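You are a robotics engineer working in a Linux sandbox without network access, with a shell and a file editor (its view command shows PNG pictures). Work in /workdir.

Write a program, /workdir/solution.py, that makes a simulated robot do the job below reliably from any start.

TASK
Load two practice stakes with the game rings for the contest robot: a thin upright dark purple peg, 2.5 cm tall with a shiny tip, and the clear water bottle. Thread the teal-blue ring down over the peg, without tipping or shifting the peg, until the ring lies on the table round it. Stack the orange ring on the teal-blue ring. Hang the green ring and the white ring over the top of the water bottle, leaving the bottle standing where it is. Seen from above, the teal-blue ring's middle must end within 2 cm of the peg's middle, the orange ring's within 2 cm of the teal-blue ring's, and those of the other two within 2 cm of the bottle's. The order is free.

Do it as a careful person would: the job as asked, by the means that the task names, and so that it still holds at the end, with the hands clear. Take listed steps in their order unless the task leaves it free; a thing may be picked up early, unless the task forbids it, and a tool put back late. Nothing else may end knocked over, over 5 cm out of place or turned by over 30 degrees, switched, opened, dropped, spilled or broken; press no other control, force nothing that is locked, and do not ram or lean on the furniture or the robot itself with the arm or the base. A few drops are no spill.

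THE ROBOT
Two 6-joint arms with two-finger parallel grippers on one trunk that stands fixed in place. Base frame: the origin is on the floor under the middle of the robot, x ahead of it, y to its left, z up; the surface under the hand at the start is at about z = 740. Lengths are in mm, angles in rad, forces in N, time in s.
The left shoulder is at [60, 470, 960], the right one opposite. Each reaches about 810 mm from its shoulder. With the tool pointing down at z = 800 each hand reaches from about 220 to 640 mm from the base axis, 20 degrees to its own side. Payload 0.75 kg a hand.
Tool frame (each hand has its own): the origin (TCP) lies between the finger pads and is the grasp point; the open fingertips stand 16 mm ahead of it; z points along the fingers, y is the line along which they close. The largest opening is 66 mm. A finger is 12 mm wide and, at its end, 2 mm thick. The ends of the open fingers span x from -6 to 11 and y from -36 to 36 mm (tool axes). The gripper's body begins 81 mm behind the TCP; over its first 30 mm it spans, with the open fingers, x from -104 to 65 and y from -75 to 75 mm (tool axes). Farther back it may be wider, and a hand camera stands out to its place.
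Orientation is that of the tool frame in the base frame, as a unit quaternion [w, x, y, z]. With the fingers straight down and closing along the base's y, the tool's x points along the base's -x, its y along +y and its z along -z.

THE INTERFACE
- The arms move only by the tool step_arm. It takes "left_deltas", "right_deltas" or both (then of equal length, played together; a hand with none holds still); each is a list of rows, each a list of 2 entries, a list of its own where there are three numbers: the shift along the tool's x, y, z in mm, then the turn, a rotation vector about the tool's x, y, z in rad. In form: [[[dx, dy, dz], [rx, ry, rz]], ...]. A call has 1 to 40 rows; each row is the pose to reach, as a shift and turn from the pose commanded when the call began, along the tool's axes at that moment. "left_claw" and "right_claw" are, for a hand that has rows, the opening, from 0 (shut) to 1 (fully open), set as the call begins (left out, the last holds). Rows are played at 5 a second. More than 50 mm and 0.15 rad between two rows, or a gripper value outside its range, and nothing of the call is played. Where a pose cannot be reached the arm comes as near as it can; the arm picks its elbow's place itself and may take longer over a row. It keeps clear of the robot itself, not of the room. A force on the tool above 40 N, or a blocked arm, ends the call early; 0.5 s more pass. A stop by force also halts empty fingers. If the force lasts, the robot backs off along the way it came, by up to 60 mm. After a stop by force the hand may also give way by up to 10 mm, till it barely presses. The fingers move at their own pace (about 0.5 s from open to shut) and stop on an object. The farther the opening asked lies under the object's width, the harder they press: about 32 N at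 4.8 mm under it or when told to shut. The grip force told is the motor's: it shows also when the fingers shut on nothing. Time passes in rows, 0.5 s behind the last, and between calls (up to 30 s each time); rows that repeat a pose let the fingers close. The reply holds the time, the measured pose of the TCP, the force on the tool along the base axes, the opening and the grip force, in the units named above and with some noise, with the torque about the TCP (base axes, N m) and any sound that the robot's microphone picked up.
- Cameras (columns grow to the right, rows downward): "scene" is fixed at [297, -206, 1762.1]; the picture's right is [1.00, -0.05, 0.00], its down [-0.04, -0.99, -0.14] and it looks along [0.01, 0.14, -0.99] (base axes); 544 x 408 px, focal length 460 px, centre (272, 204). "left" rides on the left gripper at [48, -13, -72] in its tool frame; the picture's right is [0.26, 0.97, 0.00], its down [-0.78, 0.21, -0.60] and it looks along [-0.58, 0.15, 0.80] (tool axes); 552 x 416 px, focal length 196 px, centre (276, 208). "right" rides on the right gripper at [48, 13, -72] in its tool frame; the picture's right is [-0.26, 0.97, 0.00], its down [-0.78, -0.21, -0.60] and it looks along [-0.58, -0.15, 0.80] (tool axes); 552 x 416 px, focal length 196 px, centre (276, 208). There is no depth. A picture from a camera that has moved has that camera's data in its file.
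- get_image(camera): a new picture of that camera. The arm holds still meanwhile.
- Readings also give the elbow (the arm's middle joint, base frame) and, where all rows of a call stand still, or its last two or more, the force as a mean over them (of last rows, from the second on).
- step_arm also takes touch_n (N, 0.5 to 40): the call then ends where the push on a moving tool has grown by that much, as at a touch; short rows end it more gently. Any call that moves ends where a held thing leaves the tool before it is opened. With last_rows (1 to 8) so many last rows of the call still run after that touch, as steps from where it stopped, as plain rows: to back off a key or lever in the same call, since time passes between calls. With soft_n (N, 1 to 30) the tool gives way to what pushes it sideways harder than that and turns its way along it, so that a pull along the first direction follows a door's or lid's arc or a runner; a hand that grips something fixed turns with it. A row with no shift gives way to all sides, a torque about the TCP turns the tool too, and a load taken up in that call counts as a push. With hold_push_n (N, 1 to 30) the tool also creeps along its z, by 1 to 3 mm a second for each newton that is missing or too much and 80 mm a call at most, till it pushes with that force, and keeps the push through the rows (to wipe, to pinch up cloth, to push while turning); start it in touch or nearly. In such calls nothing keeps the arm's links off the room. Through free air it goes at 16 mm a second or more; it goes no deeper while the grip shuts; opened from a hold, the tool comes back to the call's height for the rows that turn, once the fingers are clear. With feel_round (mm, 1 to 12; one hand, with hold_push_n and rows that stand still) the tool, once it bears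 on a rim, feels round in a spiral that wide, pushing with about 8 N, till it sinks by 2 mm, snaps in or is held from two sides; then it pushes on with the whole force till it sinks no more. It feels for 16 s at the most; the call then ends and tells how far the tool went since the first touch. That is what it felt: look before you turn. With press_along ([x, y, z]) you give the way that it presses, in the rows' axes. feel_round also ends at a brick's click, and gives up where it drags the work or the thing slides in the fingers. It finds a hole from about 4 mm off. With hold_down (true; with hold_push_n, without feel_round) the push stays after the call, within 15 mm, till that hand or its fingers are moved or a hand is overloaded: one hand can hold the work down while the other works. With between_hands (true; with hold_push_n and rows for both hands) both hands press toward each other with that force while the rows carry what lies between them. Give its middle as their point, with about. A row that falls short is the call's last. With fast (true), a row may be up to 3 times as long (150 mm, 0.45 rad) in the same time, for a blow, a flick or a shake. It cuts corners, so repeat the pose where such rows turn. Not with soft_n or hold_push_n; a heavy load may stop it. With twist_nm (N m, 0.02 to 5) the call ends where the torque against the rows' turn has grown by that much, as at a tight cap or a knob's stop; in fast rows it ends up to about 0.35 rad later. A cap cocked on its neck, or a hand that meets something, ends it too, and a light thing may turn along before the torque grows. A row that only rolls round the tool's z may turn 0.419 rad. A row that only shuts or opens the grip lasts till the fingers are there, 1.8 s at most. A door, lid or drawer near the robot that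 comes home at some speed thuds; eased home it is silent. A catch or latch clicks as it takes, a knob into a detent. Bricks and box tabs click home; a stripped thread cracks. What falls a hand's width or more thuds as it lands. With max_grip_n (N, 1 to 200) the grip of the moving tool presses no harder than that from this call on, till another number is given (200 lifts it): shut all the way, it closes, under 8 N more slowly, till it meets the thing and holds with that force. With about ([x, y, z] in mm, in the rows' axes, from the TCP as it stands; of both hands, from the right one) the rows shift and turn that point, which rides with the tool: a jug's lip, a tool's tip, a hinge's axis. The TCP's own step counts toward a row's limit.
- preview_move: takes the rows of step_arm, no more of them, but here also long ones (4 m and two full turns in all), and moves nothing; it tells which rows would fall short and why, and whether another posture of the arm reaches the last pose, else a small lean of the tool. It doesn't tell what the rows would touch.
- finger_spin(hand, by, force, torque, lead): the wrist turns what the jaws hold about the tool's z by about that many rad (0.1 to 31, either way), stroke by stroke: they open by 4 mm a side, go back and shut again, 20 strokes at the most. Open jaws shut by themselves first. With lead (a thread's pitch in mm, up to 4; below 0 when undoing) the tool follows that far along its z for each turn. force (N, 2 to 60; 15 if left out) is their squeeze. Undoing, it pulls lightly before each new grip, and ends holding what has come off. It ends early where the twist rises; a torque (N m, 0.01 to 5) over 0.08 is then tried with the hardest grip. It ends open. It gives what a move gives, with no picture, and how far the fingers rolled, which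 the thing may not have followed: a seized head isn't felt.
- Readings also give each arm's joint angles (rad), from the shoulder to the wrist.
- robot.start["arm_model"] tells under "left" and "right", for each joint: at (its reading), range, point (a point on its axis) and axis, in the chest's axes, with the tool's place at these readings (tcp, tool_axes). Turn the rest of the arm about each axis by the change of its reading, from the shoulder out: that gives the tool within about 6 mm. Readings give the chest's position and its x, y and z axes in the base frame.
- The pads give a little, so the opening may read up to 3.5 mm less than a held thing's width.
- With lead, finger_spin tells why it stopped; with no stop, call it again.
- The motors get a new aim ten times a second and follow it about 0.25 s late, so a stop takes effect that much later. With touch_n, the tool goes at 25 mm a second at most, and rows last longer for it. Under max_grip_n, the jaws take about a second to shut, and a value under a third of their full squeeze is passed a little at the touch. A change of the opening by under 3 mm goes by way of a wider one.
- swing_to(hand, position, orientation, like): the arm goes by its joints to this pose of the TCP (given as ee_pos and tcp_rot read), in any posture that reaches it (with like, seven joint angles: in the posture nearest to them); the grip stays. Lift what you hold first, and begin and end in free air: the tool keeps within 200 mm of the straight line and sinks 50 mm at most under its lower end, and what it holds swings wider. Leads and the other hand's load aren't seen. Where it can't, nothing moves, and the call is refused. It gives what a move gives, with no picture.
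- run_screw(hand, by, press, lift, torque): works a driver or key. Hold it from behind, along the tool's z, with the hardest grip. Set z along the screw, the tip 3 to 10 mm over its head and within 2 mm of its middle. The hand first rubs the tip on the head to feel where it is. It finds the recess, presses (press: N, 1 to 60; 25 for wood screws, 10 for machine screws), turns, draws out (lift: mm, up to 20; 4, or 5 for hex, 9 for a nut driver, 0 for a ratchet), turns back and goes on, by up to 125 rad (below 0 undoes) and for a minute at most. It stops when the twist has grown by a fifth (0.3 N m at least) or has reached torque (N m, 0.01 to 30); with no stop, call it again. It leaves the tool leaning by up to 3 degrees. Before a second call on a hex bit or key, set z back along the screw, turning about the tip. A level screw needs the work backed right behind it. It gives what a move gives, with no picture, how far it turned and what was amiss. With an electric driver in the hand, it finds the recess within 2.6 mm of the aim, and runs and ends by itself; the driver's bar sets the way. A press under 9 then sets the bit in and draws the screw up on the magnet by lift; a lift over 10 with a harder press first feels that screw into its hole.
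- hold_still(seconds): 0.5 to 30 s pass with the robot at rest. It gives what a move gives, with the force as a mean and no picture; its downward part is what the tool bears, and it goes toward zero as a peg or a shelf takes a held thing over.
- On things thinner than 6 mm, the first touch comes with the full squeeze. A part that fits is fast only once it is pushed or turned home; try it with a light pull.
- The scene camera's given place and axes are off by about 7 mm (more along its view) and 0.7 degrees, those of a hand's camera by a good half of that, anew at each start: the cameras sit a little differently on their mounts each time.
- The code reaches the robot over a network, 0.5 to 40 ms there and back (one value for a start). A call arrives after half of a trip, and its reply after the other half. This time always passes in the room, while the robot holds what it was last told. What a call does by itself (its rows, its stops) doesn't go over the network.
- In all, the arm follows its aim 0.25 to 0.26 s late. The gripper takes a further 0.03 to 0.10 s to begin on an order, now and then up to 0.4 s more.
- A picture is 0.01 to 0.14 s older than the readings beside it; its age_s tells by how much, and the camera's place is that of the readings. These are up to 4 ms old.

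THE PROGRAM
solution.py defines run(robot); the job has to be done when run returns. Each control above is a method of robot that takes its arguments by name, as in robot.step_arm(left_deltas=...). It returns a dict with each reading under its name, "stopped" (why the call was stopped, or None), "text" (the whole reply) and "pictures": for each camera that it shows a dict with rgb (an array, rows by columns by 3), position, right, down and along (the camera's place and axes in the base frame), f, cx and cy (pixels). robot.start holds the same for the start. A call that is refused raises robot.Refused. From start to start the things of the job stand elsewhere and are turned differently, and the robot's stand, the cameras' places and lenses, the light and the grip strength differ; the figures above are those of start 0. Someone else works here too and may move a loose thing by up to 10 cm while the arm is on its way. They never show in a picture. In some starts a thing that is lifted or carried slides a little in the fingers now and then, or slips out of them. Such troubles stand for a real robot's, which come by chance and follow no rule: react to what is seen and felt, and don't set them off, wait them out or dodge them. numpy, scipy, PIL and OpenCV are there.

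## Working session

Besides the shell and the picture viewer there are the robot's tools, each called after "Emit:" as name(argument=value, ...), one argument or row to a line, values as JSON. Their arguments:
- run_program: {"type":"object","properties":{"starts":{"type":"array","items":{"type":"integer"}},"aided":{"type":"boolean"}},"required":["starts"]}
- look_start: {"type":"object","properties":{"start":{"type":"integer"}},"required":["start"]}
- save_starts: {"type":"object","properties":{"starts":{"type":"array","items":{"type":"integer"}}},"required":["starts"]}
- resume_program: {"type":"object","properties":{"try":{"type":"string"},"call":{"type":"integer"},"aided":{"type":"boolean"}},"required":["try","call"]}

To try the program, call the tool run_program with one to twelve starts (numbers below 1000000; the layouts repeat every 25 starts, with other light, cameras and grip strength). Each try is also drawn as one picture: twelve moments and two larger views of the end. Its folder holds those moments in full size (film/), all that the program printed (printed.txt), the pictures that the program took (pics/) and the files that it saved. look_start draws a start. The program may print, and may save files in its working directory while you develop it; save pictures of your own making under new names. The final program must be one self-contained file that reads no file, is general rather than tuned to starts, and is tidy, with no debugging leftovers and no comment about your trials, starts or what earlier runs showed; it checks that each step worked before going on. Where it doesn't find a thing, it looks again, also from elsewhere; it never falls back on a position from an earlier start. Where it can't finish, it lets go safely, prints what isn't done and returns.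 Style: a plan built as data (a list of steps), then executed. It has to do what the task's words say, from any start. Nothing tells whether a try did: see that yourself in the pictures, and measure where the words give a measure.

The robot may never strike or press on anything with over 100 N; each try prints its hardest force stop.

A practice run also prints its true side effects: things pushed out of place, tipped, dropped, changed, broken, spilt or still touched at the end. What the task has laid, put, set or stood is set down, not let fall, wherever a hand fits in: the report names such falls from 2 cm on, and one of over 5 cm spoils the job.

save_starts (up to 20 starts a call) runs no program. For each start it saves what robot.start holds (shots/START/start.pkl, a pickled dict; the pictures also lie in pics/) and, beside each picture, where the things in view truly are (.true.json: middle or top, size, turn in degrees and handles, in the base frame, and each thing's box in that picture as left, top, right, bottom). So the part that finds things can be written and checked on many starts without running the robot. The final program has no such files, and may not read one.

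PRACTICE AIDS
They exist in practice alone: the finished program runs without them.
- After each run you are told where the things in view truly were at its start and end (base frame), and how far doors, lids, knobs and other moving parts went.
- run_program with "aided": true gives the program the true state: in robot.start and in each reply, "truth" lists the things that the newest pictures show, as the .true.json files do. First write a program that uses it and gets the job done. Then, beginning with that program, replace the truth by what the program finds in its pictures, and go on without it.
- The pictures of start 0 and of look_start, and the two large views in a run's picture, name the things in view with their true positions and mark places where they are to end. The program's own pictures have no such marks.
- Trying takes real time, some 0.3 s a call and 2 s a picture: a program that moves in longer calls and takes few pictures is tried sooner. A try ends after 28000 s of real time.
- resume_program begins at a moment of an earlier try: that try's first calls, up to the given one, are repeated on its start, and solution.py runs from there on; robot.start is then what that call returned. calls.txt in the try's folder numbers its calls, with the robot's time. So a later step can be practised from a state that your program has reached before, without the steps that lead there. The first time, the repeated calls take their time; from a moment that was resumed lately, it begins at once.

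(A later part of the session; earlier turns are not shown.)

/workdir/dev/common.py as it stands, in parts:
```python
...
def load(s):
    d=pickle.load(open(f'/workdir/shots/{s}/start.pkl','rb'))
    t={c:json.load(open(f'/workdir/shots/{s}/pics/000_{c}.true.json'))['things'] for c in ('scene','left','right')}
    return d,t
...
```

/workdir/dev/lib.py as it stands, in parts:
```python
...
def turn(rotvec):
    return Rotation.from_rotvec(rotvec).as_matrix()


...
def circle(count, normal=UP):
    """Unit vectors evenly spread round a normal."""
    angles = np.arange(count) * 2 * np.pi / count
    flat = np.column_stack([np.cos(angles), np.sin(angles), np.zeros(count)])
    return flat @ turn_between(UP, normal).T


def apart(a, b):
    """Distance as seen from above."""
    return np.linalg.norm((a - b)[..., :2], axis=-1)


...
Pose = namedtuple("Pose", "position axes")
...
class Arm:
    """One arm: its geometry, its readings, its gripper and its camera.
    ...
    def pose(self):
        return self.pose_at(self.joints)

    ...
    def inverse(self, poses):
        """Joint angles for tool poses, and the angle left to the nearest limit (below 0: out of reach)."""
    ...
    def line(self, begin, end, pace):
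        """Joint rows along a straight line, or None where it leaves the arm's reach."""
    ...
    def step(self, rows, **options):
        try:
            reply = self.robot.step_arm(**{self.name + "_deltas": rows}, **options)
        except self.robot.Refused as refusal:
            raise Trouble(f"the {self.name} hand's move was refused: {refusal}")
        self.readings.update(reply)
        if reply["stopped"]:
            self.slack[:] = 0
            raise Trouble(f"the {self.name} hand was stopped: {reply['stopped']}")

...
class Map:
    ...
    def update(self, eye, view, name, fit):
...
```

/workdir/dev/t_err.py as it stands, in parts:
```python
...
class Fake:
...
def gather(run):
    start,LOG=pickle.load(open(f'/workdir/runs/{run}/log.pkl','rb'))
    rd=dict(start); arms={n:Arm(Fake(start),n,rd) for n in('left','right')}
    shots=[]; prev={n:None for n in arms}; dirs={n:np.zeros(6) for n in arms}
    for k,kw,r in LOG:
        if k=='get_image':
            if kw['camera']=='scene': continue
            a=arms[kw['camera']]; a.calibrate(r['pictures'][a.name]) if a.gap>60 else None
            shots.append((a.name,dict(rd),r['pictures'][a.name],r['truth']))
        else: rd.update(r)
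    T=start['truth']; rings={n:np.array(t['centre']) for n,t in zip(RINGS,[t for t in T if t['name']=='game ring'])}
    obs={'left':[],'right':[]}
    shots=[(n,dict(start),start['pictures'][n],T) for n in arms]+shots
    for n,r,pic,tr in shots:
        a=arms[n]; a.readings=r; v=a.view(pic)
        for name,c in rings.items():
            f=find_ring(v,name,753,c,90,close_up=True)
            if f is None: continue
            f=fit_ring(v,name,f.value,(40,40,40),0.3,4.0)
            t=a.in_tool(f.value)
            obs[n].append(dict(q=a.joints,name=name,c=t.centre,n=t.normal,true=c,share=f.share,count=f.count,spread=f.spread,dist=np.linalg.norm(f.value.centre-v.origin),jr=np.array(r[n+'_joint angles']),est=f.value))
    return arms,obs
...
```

View /workdir/dev/h.png

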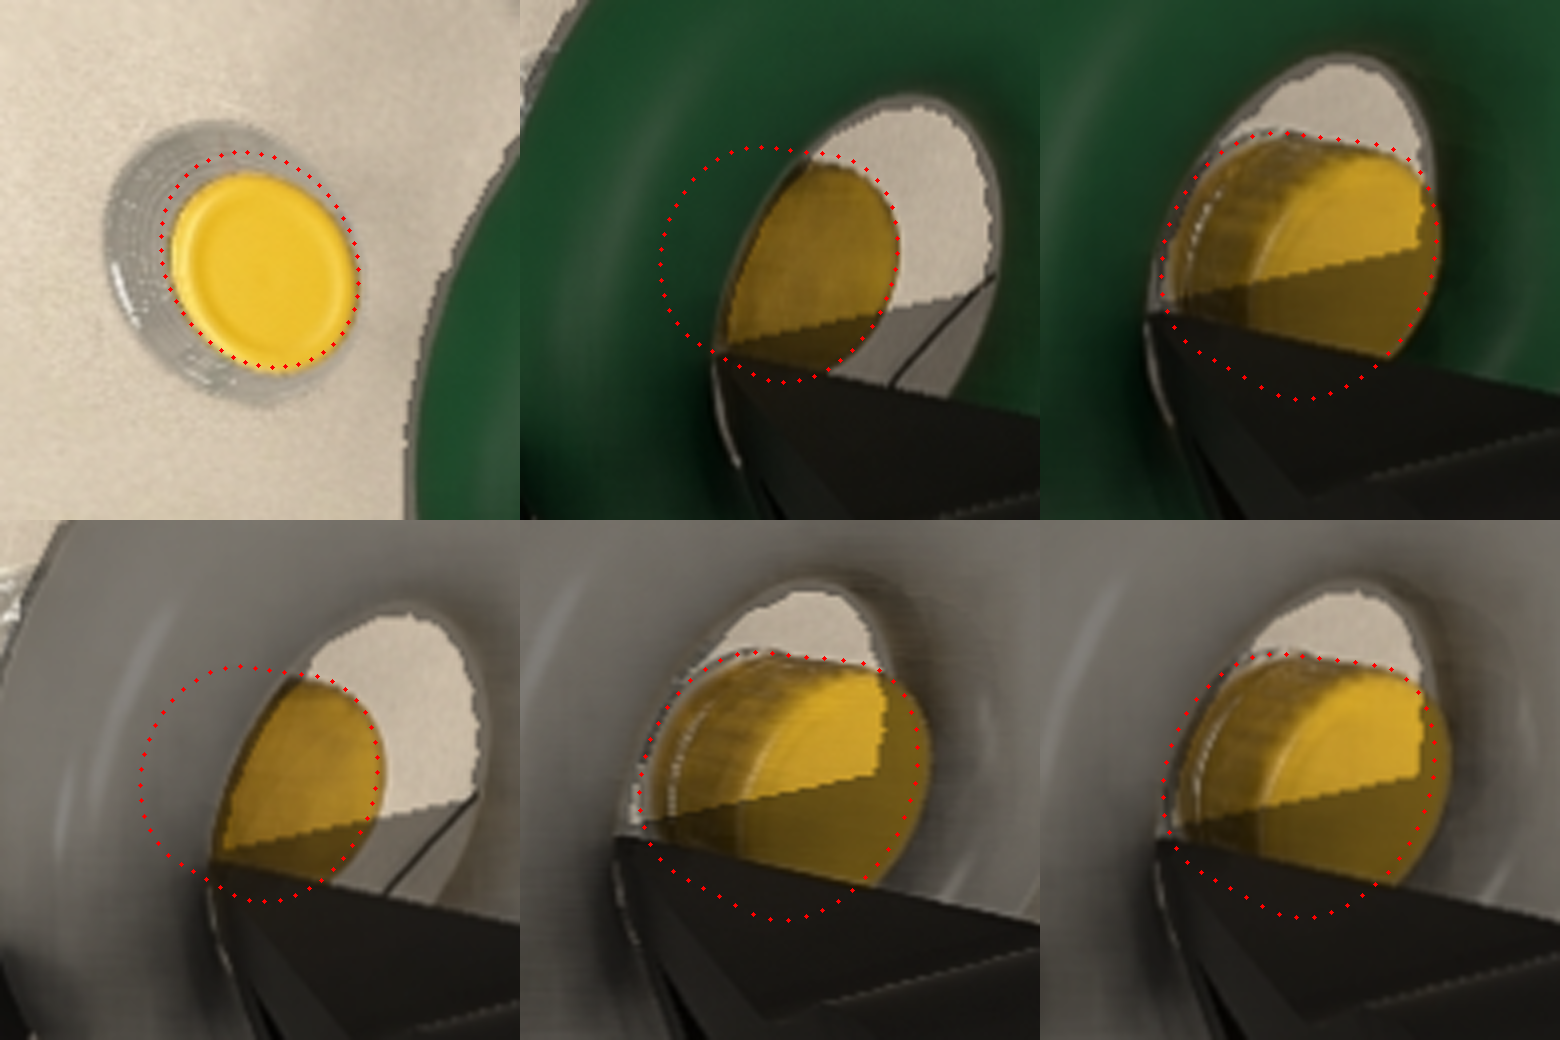

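View /workdir/dev/h2.png

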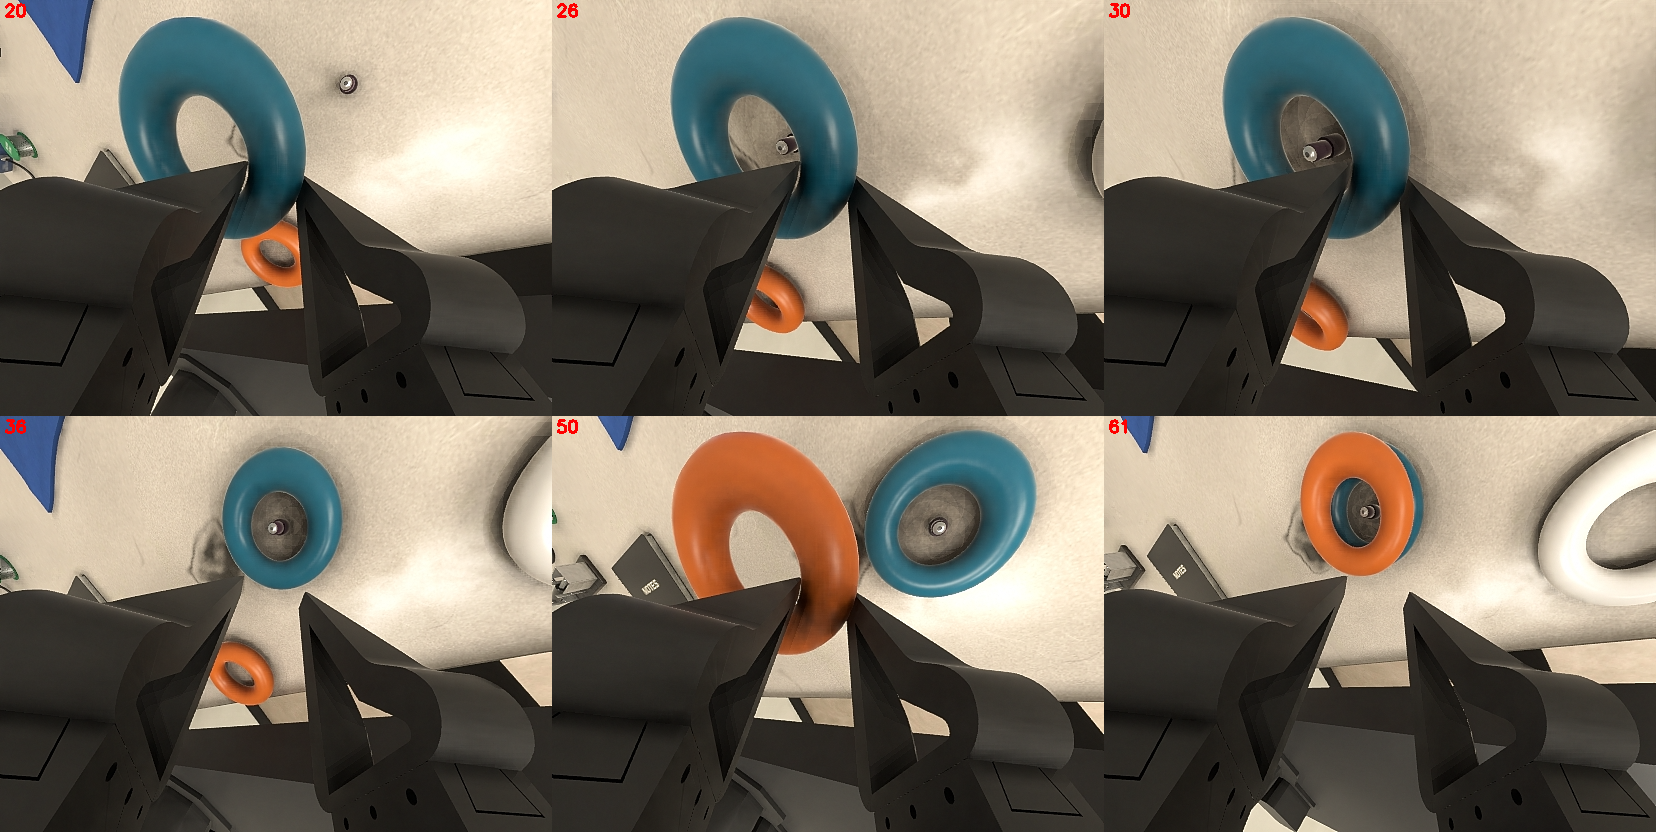

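```bash
cd /workdir/dev; cat > t_lag.py <<'EOF'
import sys,pickle; sys.path.insert(0,'/workdir/dev')
import numpy as np
import lib; from lib import *
from t_err import Fake
import matplotlib; matplotlib.use('Agg'); import matplotlib.pyplot as plt
lib.trace=lambda *a:None
fig,ax=plt.subplots(2,6,figsize=(22,9))
for run in sys.argv[1:]:
  start,LOG=pickle.load(open(f'/workdir/runs/{run}/log.pkl','rb')); rd=dict(start)
  for n in('left','right'):
    rd=dict(start); a=Arm(Fake(start),n,rd); cmd=a.pose; R=[]
    for k,kw,r in LOG:
        if k!='step_arm': continue
        q0=a.read_joints; rd.update(r)
        if n+'_deltas' not in kw: continue
        sh,rv=kw[n+'_deltas'][-1]; cmd=Pose(cmd.position+cmd.axes@sh,cmd.axes@turn(rv))
        if r['stopped']: cmd=a.pose; continue
        q=a.read_joints; qc=a.inverse(cmd)[0][0]
        if np.abs(q-q0).max()<.3 and any(sh) : R.append(np.r_[q-q0,qc-q,apart(a.pose.position,a.shoulder)])
    R=np.array(R)
    for j in range(6):
        ax[0,j].scatter(R[:,j],R[:,6+j],c=R[:,12],s=12,vmin=250,vmax=700); ax[0,j].set_xlim(-.08,.08); ax[0,j].grid(True)
        ax[1,j].scatter(R[:,12],R[:,6+j],c=np.clip(R[:,j],-.01,.01),s=12,cmap='coolwarm',marker='o' if n=='right' else 'x'); ax[1,j].grid(True)
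plt.tight_layout(); plt.savefig('h.png',dpi=80)
EOF
python t_lag.py 007_start7; sed -n 225,238p ../runs/007_start7/trace.txt | cut -c1-200
```

```text
[124]  move right [ 466.8 -303.   828.4] err [-1.5 -0.7 -4.6] [0.8, 0.2, -9.0]
[125]  held 1.0 67 [ 3.6 33.9 26.3] [  0.4  23.4 -52.3] off [ 3.7 -0.5  0.2] tilt 1 gap 25.8
[125]   r orange d451 s0.95 n54 chi0 [377.1  68.9 779.4] off [ 5.1 -2.1  0.7]
[125]   r teal d456 s1.00 n31 chi0 [377.3  67.5 752.6] off [ 4.3 -1.5 -0.1]
[125]  look right ['orange', 'teal'] [ 0.3 -0.  -0.  -1.1 -1.   2.7]
[125]  route right 0 140 34.5 31.5
[128]  held 0.9 60 [ 3.7 33.8 26.2] [  0.   23.7 -52.2] off [ 3.6 -1.3  2.1] tilt 1 gap 25.8
[128]   r bottle d169 s1.00 n48 chi2 [ 511.5 -103.4  955.2] off [ 4.5 -1.4 -1.3]
[128]  look right ['bottle'] [ 0.3 -0.1 -0.1 -1.1 -1.1  2.7]
[129]  move right [ 480.2 -134.6 1000.1] err [-0.5 -0.7  4. ] [16.6, 11.4, 2.6]
[130]  move right [ 480.2 -134.6 1000.1] err [-0.2 -0.1 -4. ] [-8.8, -6.9, -2.0]
[131]  move right [ 480.2 -134.6 1000.1] err [0.2 0.5 7.3] [11.2, 9.4, -0.1]
[131] TROUBLE the right hand stays 7 mm off its aim
[132]  move right [ 480.3 -134.1 1037.4] err [-0.2 -0.8 -2.9] [0.7, 2.7, -8.6]Traceback (most recent call last):
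  File "/workdir/dev/t_lag.py", line 5, in <module>
    import matplotlib; matplotlib.use('Agg'); import matplotlib.pyplot as plt
    ^^^^^^^^^^^^^^^^^
ModuleNotFoundError: No module named 'matplotlib'
```

```bash
cd /workdir/dev; cat > t_lag.py <<'EOF'
import sys,pickle; sys.path.insert(0,'/workdir/dev')
import numpy as np
import lib; from lib import *
from t_err import Fake
lib.trace=lambda *a:None
W,H=420,400; im=np.full((2*H,4*W,3),255,np.uint8)
def dot(r,c,x,y,col):
    cv2.circle(im,(int(c*W+np.clip(x,0,1)*(W-10)),int(r*H+H/2-np.clip(y,-1,1)*H/2.1)),2,col,-1)
for r in(0,1):
    for c in range(4):
        for y in(-1,-.5,0,.5,1): cv2.line(im,(c*W,int(r*H+H/2-y*H/2.1)),(c*W+W-10,int(r*H+H/2-y*H/2.1)),(200,200,200))
for run in sys.argv[1:]:
  start,LOG=pickle.load(open(f'/workdir/runs/{run}/log.pkl','rb'))
  for n in('left','right'):
    rd=dict(start); a=Arm(Fake(start),n,rd); cmd=a.pose
    for i,(k,kw,r) in enumerate(LOG):
        if k!='step_arm': continue
        q0=a.read_joints; rd.update(r)
        if n+'_deltas' not in kw: continue
        sh,rv=kw[n+'_deltas'][-1]; qc0=a.inverse(cmd)[0][0]; cmd=Pose(cmd.position+cmd.axes@sh,cmd.axes@turn(rv))
        if r['stopped']: cmd=a.pose; continue
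        q=a.read_joints; qc=a.inverse(cmd)[0][0]; reach=apart(a.pose.position,a.shoulder)
        if 125<=i<=133 or 76<=i<=86: print(i+1,n,'moved',(q-q0)[[1,2,4]]*1e3,'cmd',(qc-qc0)[[1,2,4]]*1e3,'lag',(qc-q)[[1,2,4]]*1e3,round(reach))
        if np.abs(q-q0).max()<.4 and any(sh):
            for c,(j,sc) in enumerate(((0,.01),(1,.04),(2,.02),(4,.01))):
                d=(q-q0)[j]; col=(0,0,255) if d>.002 else (255,0,0) if d<-.002 else (0,160,0)
                dot(0,c,.5+d/.16,(qc-q)[j]/sc,col); dot(1,c,(reach-250)/450,(qc-q)[j]/sc,col)
cv2.imwrite('h.png',im)
EOF
python t_lag.py 007_start7
```

```text
77 right moved [ 527.8 -780.1  261.7] cmd [ 519.7 -770.8  257.3] lag [ 9.1 -6.4  0.3] 586
79 right moved [-242.2  528.5 -304. ] cmd [-280.2  544.  -316.8] lag [-28.8   9.1 -12.4] 534
80 right moved [  8.    7.3 -11.1] cmd [49.2  1.7 -3.4] lag [12.4  3.5 -4.7] 534
81 right moved [-0.9 -1.6  4.1] cmd [-26.4 -16.4  15.2] lag [-13.1 -11.3   6.4] 534
82 right moved [ 11.3  37.9 -47.3] cmd [ 34.5  57.5 -63.3] lag [10.   8.3 -9.7] 534
84 right moved [ 14.3  47.9 -61.4] cmd [ 16.3  44.8 -57.5] lag [12.   5.2 -5.7] 534
86 right moved [-28.5 -87.4 113.1] cmd [ -67.8 -105.2  126.2] lag [-27.3 -12.6   7.5] 533
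87 right moved [ 237.9 -532.2  307.9] cmd [ 273.7 -526.5  306.2] lag [ 8.5 -6.9  5.8] 586
126 right moved [-729.   378.7 -473.1] cmd [-718.6  386.4 -488.7] lag [-24.2   3.8 -11.7] 442
127 right moved [ 541.8 -795.8  238.4] cmd [ 577.3 -811.6  256. ] lag [ 11.4 -12.1   5.9] 586
129 right moved [-231.4  509.7 -288.9] cmd [-270.4  527.  -303.5] lag [-27.6   5.2  -8.7] 533
130 right moved [11.4  6.6 -8.8] cmd [50.1  0.7 -4.1] lag [11.1 -0.7 -4. ] 534
131 right moved [-11.  -17.1  14.3] cmd [-47.2 -16.8  11.9] lag [-25.1  -0.4  -6.4] 535
132 right moved [ -9.2 -76.6  85.8] cmd [ -8.4 -87.6  96. ] lag [-24.3 -11.4   3.7] 534
133 right moved [136.7 361.7 223.4] cmd [174.3 364.8 224.6] lag [13.3 -8.2  4.9] 387
134 right moved [ 287.9 -373.9  218.5] cmd [ 282.1 -369.9  216.9] lag [ 7.5 -4.2  3.3] 436
```

View /workdir/dev/h.png

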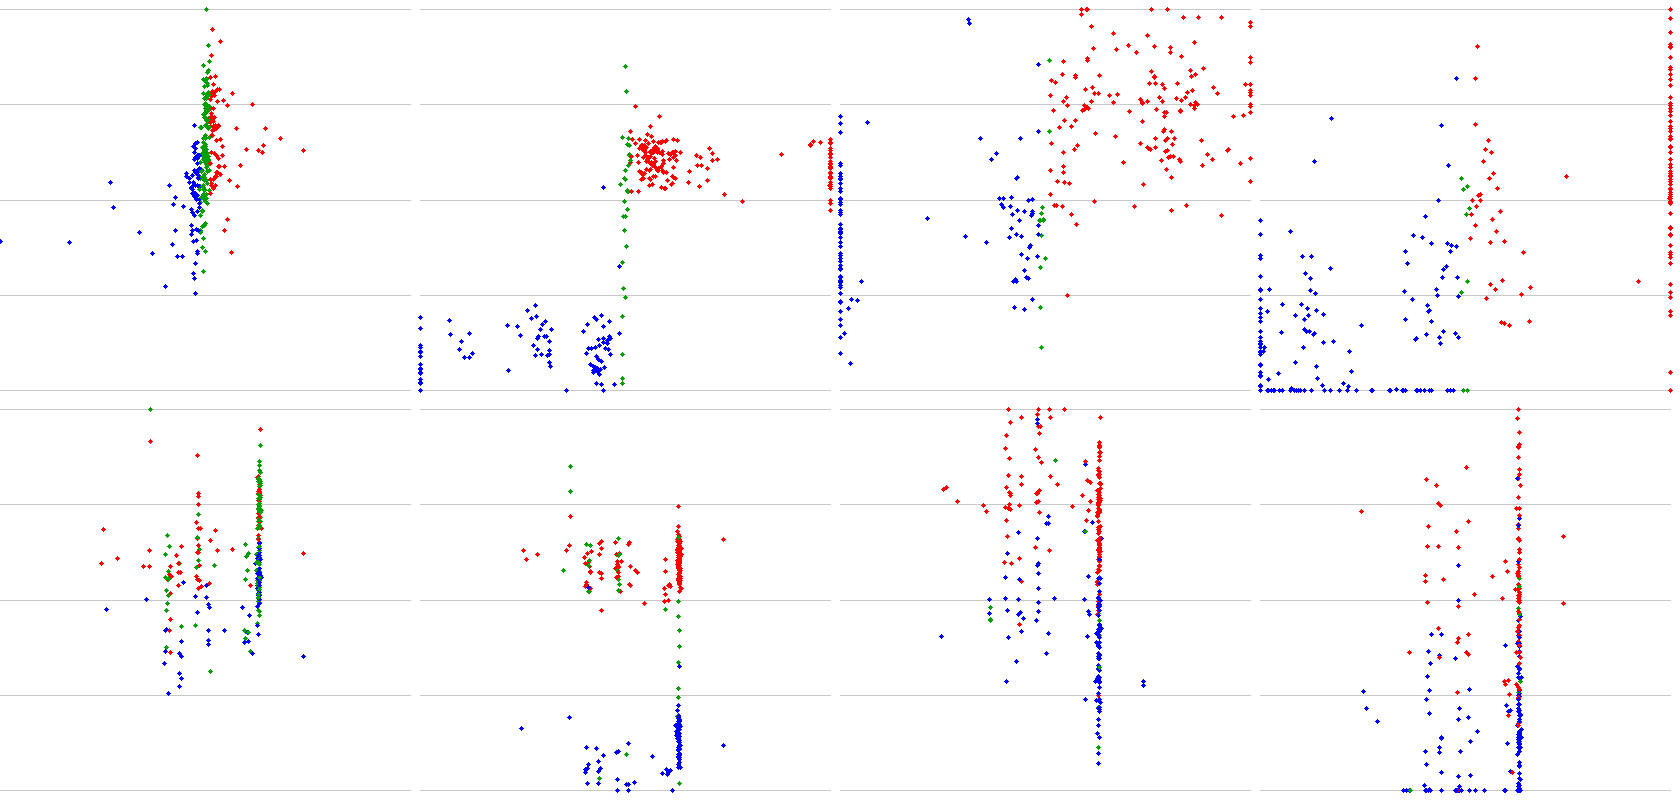

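```bash
cd /workdir/dev && wc -l p*.py dbg.py && cat p0_head.py p1_vision.py
```

```text
   70 p0_head.py
  344 p1_vision.py
  291 p2_arm.py
  211 p3_room.py
  349 p4_job.py
   49 dbg.py
 1314 total
"""Load the two practice stakes (a peg and a water bottle) with the four game rings.

A ring is pinched across its tube, one finger in its hole, with the hand leaning outward so
that the inner finger leaves the hole free for the stake. The arms' own readings are only
rough, so every picture goes into one filter that tracks both the places of the things and
the errors of the joints, and every close approach is steered by the hand camera.
Lengths are in mm and angles in rad.
"""

from collections import namedtuple
from itertools import islice, product

import cv2
import numpy as np
from scipy.spatial.distance import cdist
from scipy.spatial.transform import Rotation

UP = np.array([0.0, 0.0, 1.0])

TABLE = 740.0
WORK_AREA = np.array([[170.0, -620.0], [740.0, 620.0]])
RING_RADIUS = 38.1  # of the tube's middle line
TUBE_RADIUS = 12.7
PEG_RADIUS, PEG_HEIGHT = 6.0, 25.0
BOTTLE_RADIUS, BOTTLE_HEIGHT = 32.0, 216.0
LID_RADIUS, LID_HEIGHT = 16.0, 18.0
FINGERTIP = 16.0  # ahead of the TCP
FULL_GAP = 66.0
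GAMMA = 1.6

# Hue in degrees and its tolerance.
COLOURS = {"teal": (200.0, 10.0), "orange": (21.0, 10.0), "green": (147.0, 14.0), "lid": (47.0, 11.0)}
RINGS = ("teal", "orange", "green", "white")
TITLES = {"bottle": "water bottle", "peg": "peg", "teal": "teal-blue ring", "orange": "orange ring",
          "green": "green ring", "white": "white ring"}

# The height of each thing's mark while it is on the table. The marks are the top of the
# bottle's lid, the foot of the peg and the middle of a ring.
LEVELS = {"bottle": TABLE + BOTTLE_HEIGHT, "peg": TABLE, **dict.fromkeys(RINGS, TABLE + TUBE_RADIUS)}


def unit(v):
    return v / np.linalg.norm(v, axis=-1, keepdims=True)


def turn(rotvec):
    return Rotation.from_rotvec(rotvec).as_matrix()


def turn_between(a, b):
    """The least rotation that takes the direction a to the direction b."""
    axis = np.cross(a, b)
    sine = np.linalg.norm(axis)
    return turn(axis * np.arctan2(sine, a @ b) / max(sine, 1e-12))


def ramp(value, low, high):
    return np.clip((value - low) / (high - low), 0.0, 1.0)


def circle(count, normal=UP):
    """Unit vectors evenly spread round a normal."""
    angles = np.arange(count) * 2 * np.pi / count
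    flat = np.column_stack([np.cos(angles), np.sin(angles), np.zeros(count)])
    return flat @ turn_between(UP, normal).T


def apart(a, b):
    """Distance as seen from above."""
    return np.linalg.norm((a - b)[..., :2], axis=-1)


# ------------------------------------------------------------------------------ seeing

Ring = namedtuple("Ring", "centre normal")
Fit = namedtuple("Fit", "value share count covariance")


def sample(image, pixels):
    """Values of an image at sub-pixel places, zero outside it."""
    grid = np.clip(pixels, -9.0, 9e3).astype(np.float32).reshape(len(pixels), -1, 2)
    values = cv2.remap(image, grid, None, cv2.INTER_LINEAR)
    return values.reshape(pixels.shape[:-1] + image.shape[2:])


class View:
    """A picture, balanced so that the table is a neutral 1, and the place of its camera."""

    def __init__(self, picture, origin=None, axes=None):
        raw = picture["rgb"].astype(np.float32)
        top, bottom = raw.max(2), raw.min(2)
        table = (top > 0.62 * np.percentile(top, 90)) & (bottom > 0.67 * top) & (top < 250)
        raw /= np.median(raw[table], 0) if table.any() else 170.0
        self.rgb = cv2.GaussianBlur(raw, (0, 0), 0.7)
        self.light = cv2.GaussianBlur(raw ** GAMMA, (0, 0), 0.7)
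        self.hue, self.saturation, self.value = cv2.split(cv2.cvtColor(self.rgb, cv2.COLOR_RGB2HSV))
        self.origin = np.array(picture["position"] if origin is None else origin, float)
        self.axes = np.array([picture[k] for k in ("right", "down", "along")] if axes is None else axes)
        self.focal = picture["f"]
        self.middle = np.array([picture["cx"], picture["cy"]]) - 0.5
        self.clear = np.ones_like(self.value)

    def project(self, points, origin=None, axes=None):
        origin = self.origin if origin is None else origin
        local = (points - origin) @ (self.axes if axes is None else axes).T
        return self.middle + self.focal * local[..., :2] / np.maximum(local[..., 2:], 1.0)

    def shows(self, points, margin=0):
        """Whether points lie in the picture, or at most some pixels beyond its border."""
        inside = np.abs(self.project(points) - self.middle) < self.middle + margin
        return inside.all(-1) & ((points - self.origin) @ self.axes[2] > 40)

    def rays(self, pixels):
        flat = (np.asarray(pixels, float) - self.middle) / self.focal
        return unit(np.concatenate([flat, np.ones_like(flat[..., :1])], -1) @ self.axes)

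    def on_level(self, pixel, height):
        """Where the ray of a pixel comes down to a height."""
        ray = self.rays(pixel)
        return self.origin + ray * (height - self.origin[2]) / min(ray[2], -1e-3)

    def pixels_per_mm(self, point):
        return self.focal / max((point - self.origin) @ self.axes[2], 1.0)

    def hide(self, points, margin=2):
        """Mark the convex hull of some points as blocking the sight."""
        hull = cv2.convexHull(np.round(np.clip(self.project(points), -9e3, 9e3)).astype(np.int32))
        cv2.fillConvexPoly(self.clear, hull, 0.0)
        cv2.polylines(self.clear, [hull], True, 0.0, 2 * margin)

    def hide_balls(self, middles, radii):
        for middle, radius in zip(middles, np.broadcast_to(radii, len(middles))):
            if (middle - self.origin) @ self.axes[2] > radius:
                self.hide(middle + radius * circle(12, unit(middle - self.origin)))

    def hide_ring(self, ring):
        self.hide_balls(ring.centre + RING_RADIUS * circle(36, ring.normal), TUBE_RADIUS + 0.7)

    def likeness(self, name):
        """From 0 to 1 for each pixel: has it the colour of this thing?"""
        if name == "white":
            return ramp(self.value, 0.6, 0.8) * ramp(self.saturation, 0.32, 0.24)
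        hue, tolerance = COLOURS[name]
        return (ramp(np.abs(self.hue - hue), 1.3 * tolerance, 0.8 * tolerance)
                * ramp(self.saturation, 0.25, 0.42) * ramp(self.value, 0.12, 0.22))


def find_edges(image, pixels, normals, reach, least):
    """Offsets along the normals of the steepest fall (in a colour image: the steepest change)."""
    steps = np.arange(-reach - 1.0, reach + 1.1, 0.5)
    profile = sample(image, pixels[:, None] + steps[:, None] * normals[:, None])
    fall = profile[:, :-2] - profile[:, 2:]
    if fall.ndim == 3:
        fall = np.linalg.norm(fall, axis=2)
    steps = steps[1:-1]
    rows = np.arange(len(pixels))
    best = (fall * (1 - 0.4 * (steps / reach) ** 2))[:, 1:-1].argmax(1) + 1
    before, peak, after = (fall[rows, best + k] for k in (-1, 0, 1))
    shift = np.clip(0.5 * (before - after) / np.minimum(before - 2 * peak + after, -1e-9), -1, 1)
    return steps[best] + 0.5 * shift, peak > least


def fit_outline(view, image, outline, slack, reaches, least, own=None):
    """Fit the parameters of an outline to the edges in an image.

    outline(x) gives pixels, outward normals and which of them the shape itself leaves in sight;
    slack tells how far each parameter may be from zero; own marks pixels of the shape's colour.
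    """
    slack = np.asarray(slack, float)
    x = np.zeros(len(slack))
    for reach in reaches:
        pixels, normals, usable = outline(x)
        for side in (-2.0, 0.0, 2.0):
            usable = usable & (sample(view.clear, pixels + side * normals) > 0.9)
        offsets, found = find_edges(image, pixels, normals, reach, least)
        edges = pixels + offsets[:, None] * normals
        found &= usable & (sample(view.clear, edges + normals) > 0.9)
        if own is not None:
            found &= sample(own, edges - 2.0 * normals) > 0.4

        def misses(trial):
            return ((edges - outline(trial)[0]) * normals).sum(1)

        nudges = np.diag(slack * 1e-3)
        slope = np.column_stack([(offsets - misses(x + d)) / d.sum() for d in nudges])
        step = np.zeros_like(x)
        for scale in np.geomspace(reach, max(0.2 * reach, 0.5), 5):
            weights = found / (1 + ((offsets - slope @ step) / scale) ** 2) ** 2
            knowledge = slope.T @ (weights[:, None] * slope) + np.diag(slack ** -2)
            step = np.linalg.solve(knowledge, slope.T @ (weights * offsets) - x / slack ** 2)
        x = x + step
    count = int((found & (np.abs(misses(x)) < 0.5 * reaches[-1])).sum())
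    return Fit(x, count / max(usable.sum(), 1), count, np.linalg.inv(knowledge))


def finger_edges(gap):
    """Points on the fingertips' outline in tool axes, and the way that it runs at each."""
    edges = [((12.8, 13.0, -9.0), (7.5, 2.6, FINGERTIP), np.linspace(0.0, 0.9, 14)),
             ((7.5, 0.0, FINGERTIP), (-2.0, 0.0, FINGERTIP), np.linspace(0.25, 0.75, 6)),
             ((-2.0, 0.0, FINGERTIP), (-16.3, 3.9, -24.0), np.linspace(0.08, 1.0, 14))]
    points, ways = [], []
    for side in (-1, 1):
        for begin, end, shares in edges:
            begin, end = ((np.array(p) + [0, gap / 2, 0]) * [1, side, 1] for p in (begin, end))
            points.append(begin + shares[:, None] * (end - begin))
            ways.append(np.tile(unit(begin - end) * side, (len(shares), 1)))
    return np.vstack(points), np.vstack(ways)


def finger_corners(gap, side):
    """Corners in tool axes of a hull that covers one finger as the hand camera sees it."""
    corners = np.array([(7.5, 0, 16), (7.5, 2.7, 16), (-2, 0, 16), (-26, 6, -50), (20, 27, -42),
                        (25, 30, -25), (-26, 45, -50)], float)
    return (corners + [0, gap / 2, 0]) * [1, side, 1]


def find_mount(view, gap):
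    """Fit the place of a hand camera to the fingertips; the view is given in tool axes."""
    points, ways = finger_edges(gap)

    def outline_from(origin, axes):
        pixels = view.project(points, origin, axes)
        along = unit(view.project(points + 0.1 * ways, origin, axes) - pixels)
        return pixels, along[..., ::-1] * [1, -1]

    steps = np.arange(-8.0, 8.1, 2.0)
    shifts = np.stack(np.meshgrid(steps, steps, np.arange(-18.0, 18.1, 2.0)), -1).reshape(-1, 3)
    origins = view.origin + shifts @ view.axes
    pixels, normals = outline_from(origins[:, None], view.axes)
    capped = np.minimum(view.value, 0.7)
    contrast = (sample(capped, pixels + 3 * normals) - sample(capped, pixels - 3 * normals)).mean(1)
    rough = origins[contrast.argmax()]

    def place(x):
        return rough + x[:3], view.axes @ turn(x[3:])

    def outline(x):
        return *outline_from(*place(x)), np.ones(len(points), bool)

    fit = fit_outline(view, -view.light.max(2), outline, [20] * 3 + [0.012] * 3, (6, 4, 3, 2), 0.04)
    return fit._replace(value=place(fit.value))


def ring_outline(view, ring, count=60):
    """The outer and the inner outline of a torus."""
    spokes = circle(count, ring.normal)
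    line = ring.centre + RING_RADIUS * spokes
    sight = line - view.origin
    radial, axial = (sight * spokes).sum(1), sight @ ring.normal
    facing = np.arctan2(axial, radial)
    aside = np.arccos(np.clip(-TUBE_RADIUS / np.hypot(radial, axial), -1, 1))
    angles = np.concatenate([facing + aside, facing - aside])[:, None]
    outward = np.cos(angles) * np.tile(spokes, (2, 1)) + np.sin(angles) * ring.normal
    points = np.tile(line, (2, 1)) + TUBE_RADIUS * outward
    pixels = view.project(points)
    rays = unit(points + 1.5 * outward - view.origin)
    gaps = np.sqrt(np.maximum((sight ** 2).sum(1) - (rays @ sight.T) ** 2, 0)).min(1)
    normals = outward @ view.axes[:2].T
    return pixels, unit(normals), gaps > TUBE_RADIUS + 0.5


def fit_ring(view, name, guess, shift, tilt, reach):
    """Fit a ring near a guess; shift (three numbers) and tilt tell how far off that may be."""
    across = circle(4, guess.normal)[:2]

    def ring(x):
        return Ring(guess.centre + x[:3], unit(guess.normal + x[3:5] @ across))

    def outline(x):
        pixels, normals, usable = ring_outline(view, ring(x))
        return pixels + x[5] * normals, normals, usable  # x[5]: blur makes a ring look thinner

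    scale = view.pixels_per_mm(guess.centre)
    pale = ramp(view.value, 0.4, 0.55) * ramp(view.saturation, 0.4, 0.3)
    own = cv2.dilate(pale if name == "white" else view.likeness(name), None, iterations=int(2 * scale))
    reaches = np.geomspace(max(3.0, reach * scale), max(2.0, 1.5 * scale), 6)
    fit = fit_outline(view, view.light, outline, [*shift, tilt, tilt, 0.3], reaches, 0.03, own)
    return fit._replace(value=ring(fit.value))


def ring_scores(view, name, centres):
    """How much the picture looks like a flat ring at each of many places, from 0 to 1."""
    spokes = circle(20)
    pixels = {radius: view.project(centres[:, None] + radius * spokes) for radius in (9.0, RING_RADIUS, 58.0, 66.0)}
    like = view.likeness(name)
    evidence = sample(like, pixels[RING_RADIUS])
    if name == "white":
        hole, tube, *beside = (sample(np.ascontiguousarray(view.rgb[..., 2]), at) for at in pixels.values())
        evidence *= ramp(tube - np.minimum(*beside), 0.04, 0.2) * ramp(tube - hole, 0.04, 0.2) * ramp(tube, 0.9, 1.05)
    else:
        evidence *= (1 - sample(like, pixels[66.0])) * (1 - 0.7 * sample(like, pixels[9.0]))
    clear = sample(view.clear, pixels[RING_RADIUS])
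    return (evidence * clear).sum(1) / np.maximum(clear.sum(1), 0.7 * len(spokes))


def find_ring(view, name, expected=None):
    """Look for a ring where it is expected, and then all over the table."""

    def fit_near(ring):
        far = np.linalg.norm(ring.centre - view.origin) > 600
        return fit_ring(view, name, ring, (30, 30, 0.5 if far else 30), 0.02 if far else 0.2, 9.0)

    fits = []
    if expected is not None and view.shows(expected.centre, 40):
        fits.append(fit_near(expected))
        if fits[0].share > 0.8 and fits[0].count >= 30:
            return fits[0]
    xs, ys = (np.arange(low, high, 6.0) for low, high in WORK_AREA.T)
    centres = np.stack(np.meshgrid(xs, ys, [LEVELS[name]]), -1).reshape(-1, 3)
    centres = centres[view.shows(centres)]
    scores = ring_scores(view, name, centres) if len(centres) else np.zeros(1)
    while len(fits) < 3 and scores.max() > 0.4:
        centre = centres[scores.argmax()]
        scores[apart(centres, centre) < 30] = 0
        fits.append(fit_near(Ring(centre, UP)))
    fits = [fit for fit in fits if fit.share > 0.6 and fit.count >= 45]
    return max(fits, key=lambda fit: fit.count, default=None)


def blobs(mask):
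    """Area and middle pixel of each connected patch."""
    _, _, stats, middles = cv2.connectedComponentsWithStats(mask.astype(np.uint8))
    return zip(stats[1:, cv2.CC_STAT_AREA], middles[1:])


def in_play(point):
    return np.all((WORK_AREA[0] < point[:2]) & (point[:2] < WORK_AREA[1]))


def rims(*radius_and_height):
    """Points on level circles round the vertical axis."""
    return np.vstack([radius * circle(60) + height * UP for radius, height in radius_and_height])


LID = rims((LID_RADIUS - 1.2, 0.0), (LID_RADIUS, -1.2), (LID_RADIUS, -LID_HEIGHT))
PEG = rims((PEG_RADIUS, 0.0), (PEG_RADIUS - 0.5, 9.0), (4.2, PEG_HEIGHT - 2), (2.5, PEG_HEIGHT))


def silhouette(view, points, count=48):
    """Points spread evenly along the outline of a convex body, its normals there, and its area."""
    pixels = view.project(points).astype(np.float32)
    hull = cv2.convexHull(pixels, returnPoints=False)[:, 0]
    loop = np.append(hull, hull[0])
    sides = np.diff(pixels[loop], axis=0)
    lengths = np.append(0, np.cumsum(np.linalg.norm(sides, axis=1)))
    spots = (np.arange(count) + 0.5) / count * lengths[-1]
    spread = np.column_stack([np.interp(spots, lengths, points[loop, axis]) for axis in range(3)])
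    normals = unit(sides[np.searchsorted(lengths, spots) - 1][:, ::-1] * [1, -1])
    return spread, normals, cv2.contourArea(pixels[hull])


def fit_body(view, image, shape, guess, shift, reach, own=None):
    """Fit the place of an upright convex body near a guess."""
    points, normals, _ = silhouette(view, guess + shape)
    scale = view.pixels_per_mm(guess)
    reaches = np.geomspace(max(3.0, reach * scale), max(2.0, 1.5 * scale), 5)
    fit = fit_outline(view, image, lambda x: (view.project(points + x), normals, np.ones(len(points), bool)),
                      shift, reaches, 0.04, own)
    return fit._replace(value=guess + fit.value)


def find_lid(view, expected=None):
    """Look for the middle of the top of the bottle's lid."""
    like = view.likeness("lid")
    guesses = [expected] if expected is not None and view.shows(expected) else []
    for area, pixel in blobs(like * view.clear > 0.5):
        top = view.on_level(pixel, LEVELS["bottle"] - LID_HEIGHT / 2) + UP * LID_HEIGHT / 2
        if area >= 25 and in_play(top) and view.shows(top) and 0.4 < area / silhouette(view, top + LID)[2] < 1.7:
            guesses.append(top)
    yellow = view.light @ np.float32([0.5, 0.5, -1.0])
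    fits = [fit_body(view, yellow, LID, top, (30, 30, 0.5 if apart(top, view.origin) > 400 else 15), 7.0, like)
            for top in guesses]
    fits = [fit for fit in fits if fit.share > 0.7 and fit.count >= 16]
    return max(fits, key=lambda fit: fit.count, default=None)


def peg_score(view, foot):
    """How much the picture shows a small dark purple thing standing alone at a place."""
    points, normals, _ = silhouette(view, foot + PEG, 24)
    edge = view.project(points)
    body = np.vstack([edge + share * (edge.mean(0) - edge) for share in (0.15, 0.5)])
    around = np.vstack([edge + (1.5 + mm * view.pixels_per_mm(foot)) * normals for mm in (3, 8, 14)])
    around = around[sample(view.clear, around) > 0.9]
    if len(around) < 30:
        return 0.0
    dark = np.percentile(sample(view.value, body), 20)
    dim, usual = np.percentile(sample(view.value, around), (6, 60))
    purple = np.percentile(sample(view.rgb, body) @ [0.5, -1.0, 0.5], 75)
    return (dim - dark) / max(usual, 0.8) * (0.6 + 0.4 * ramp(purple, 0.005, 0.03))


def peg_hunches(view):
    """Places where the peg may stand, as (score, foot), the likeliest first."""
    found = []
    for limit in (0.6, 0.42, 0.28):
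        dark = cv2.morphologyEx(((view.value < limit) * view.clear).astype(np.uint8), cv2.MORPH_CLOSE, None)
        for area, pixel in blobs(dark):
            foot = view.on_level(pixel, TABLE + 0.4 * PEG_HEIGHT) - 0.4 * PEG_HEIGHT * UP
            if area >= 4 and in_play(foot) and view.shows(foot):
                size = area / max(silhouette(view, foot + PEG)[2], 1.0)
                if 0.25 < size < 1.7:
                    found.append((peg_score(view, foot) * (1 - 0.3 * abs(np.log(size))), foot))
    found = sorted((item for item in found if item[0] > 0.05), key=lambda item: -item[0])
    return [item for k, item in enumerate(found) if all(apart(item[1], other[1]) > 15 for other in found[:k])]


def find_peg(view, expected, within=140.0):
    """Look for the foot of the peg near a place. It can be told for sure only from close by."""
    guesses = [foot for _, foot in peg_hunches(view) if apart(foot, expected) < within][:4] + [expected]
    fits = [fit_body(view, -view.value, PEG, foot, (10, 10, 0.5), 5.0) for foot in guesses
            if view.shows(foot) and np.linalg.norm(foot - view.origin) < 280]
    scored = [(fit.share * peg_score(view, fit.value), fit) for fit in fits if fit.share > 0.7 and fit.count >= 24]
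    score, fit = max(scored, key=lambda item: item[0], default=(0.0, None))
    return fit if score > 0.12 else None
```

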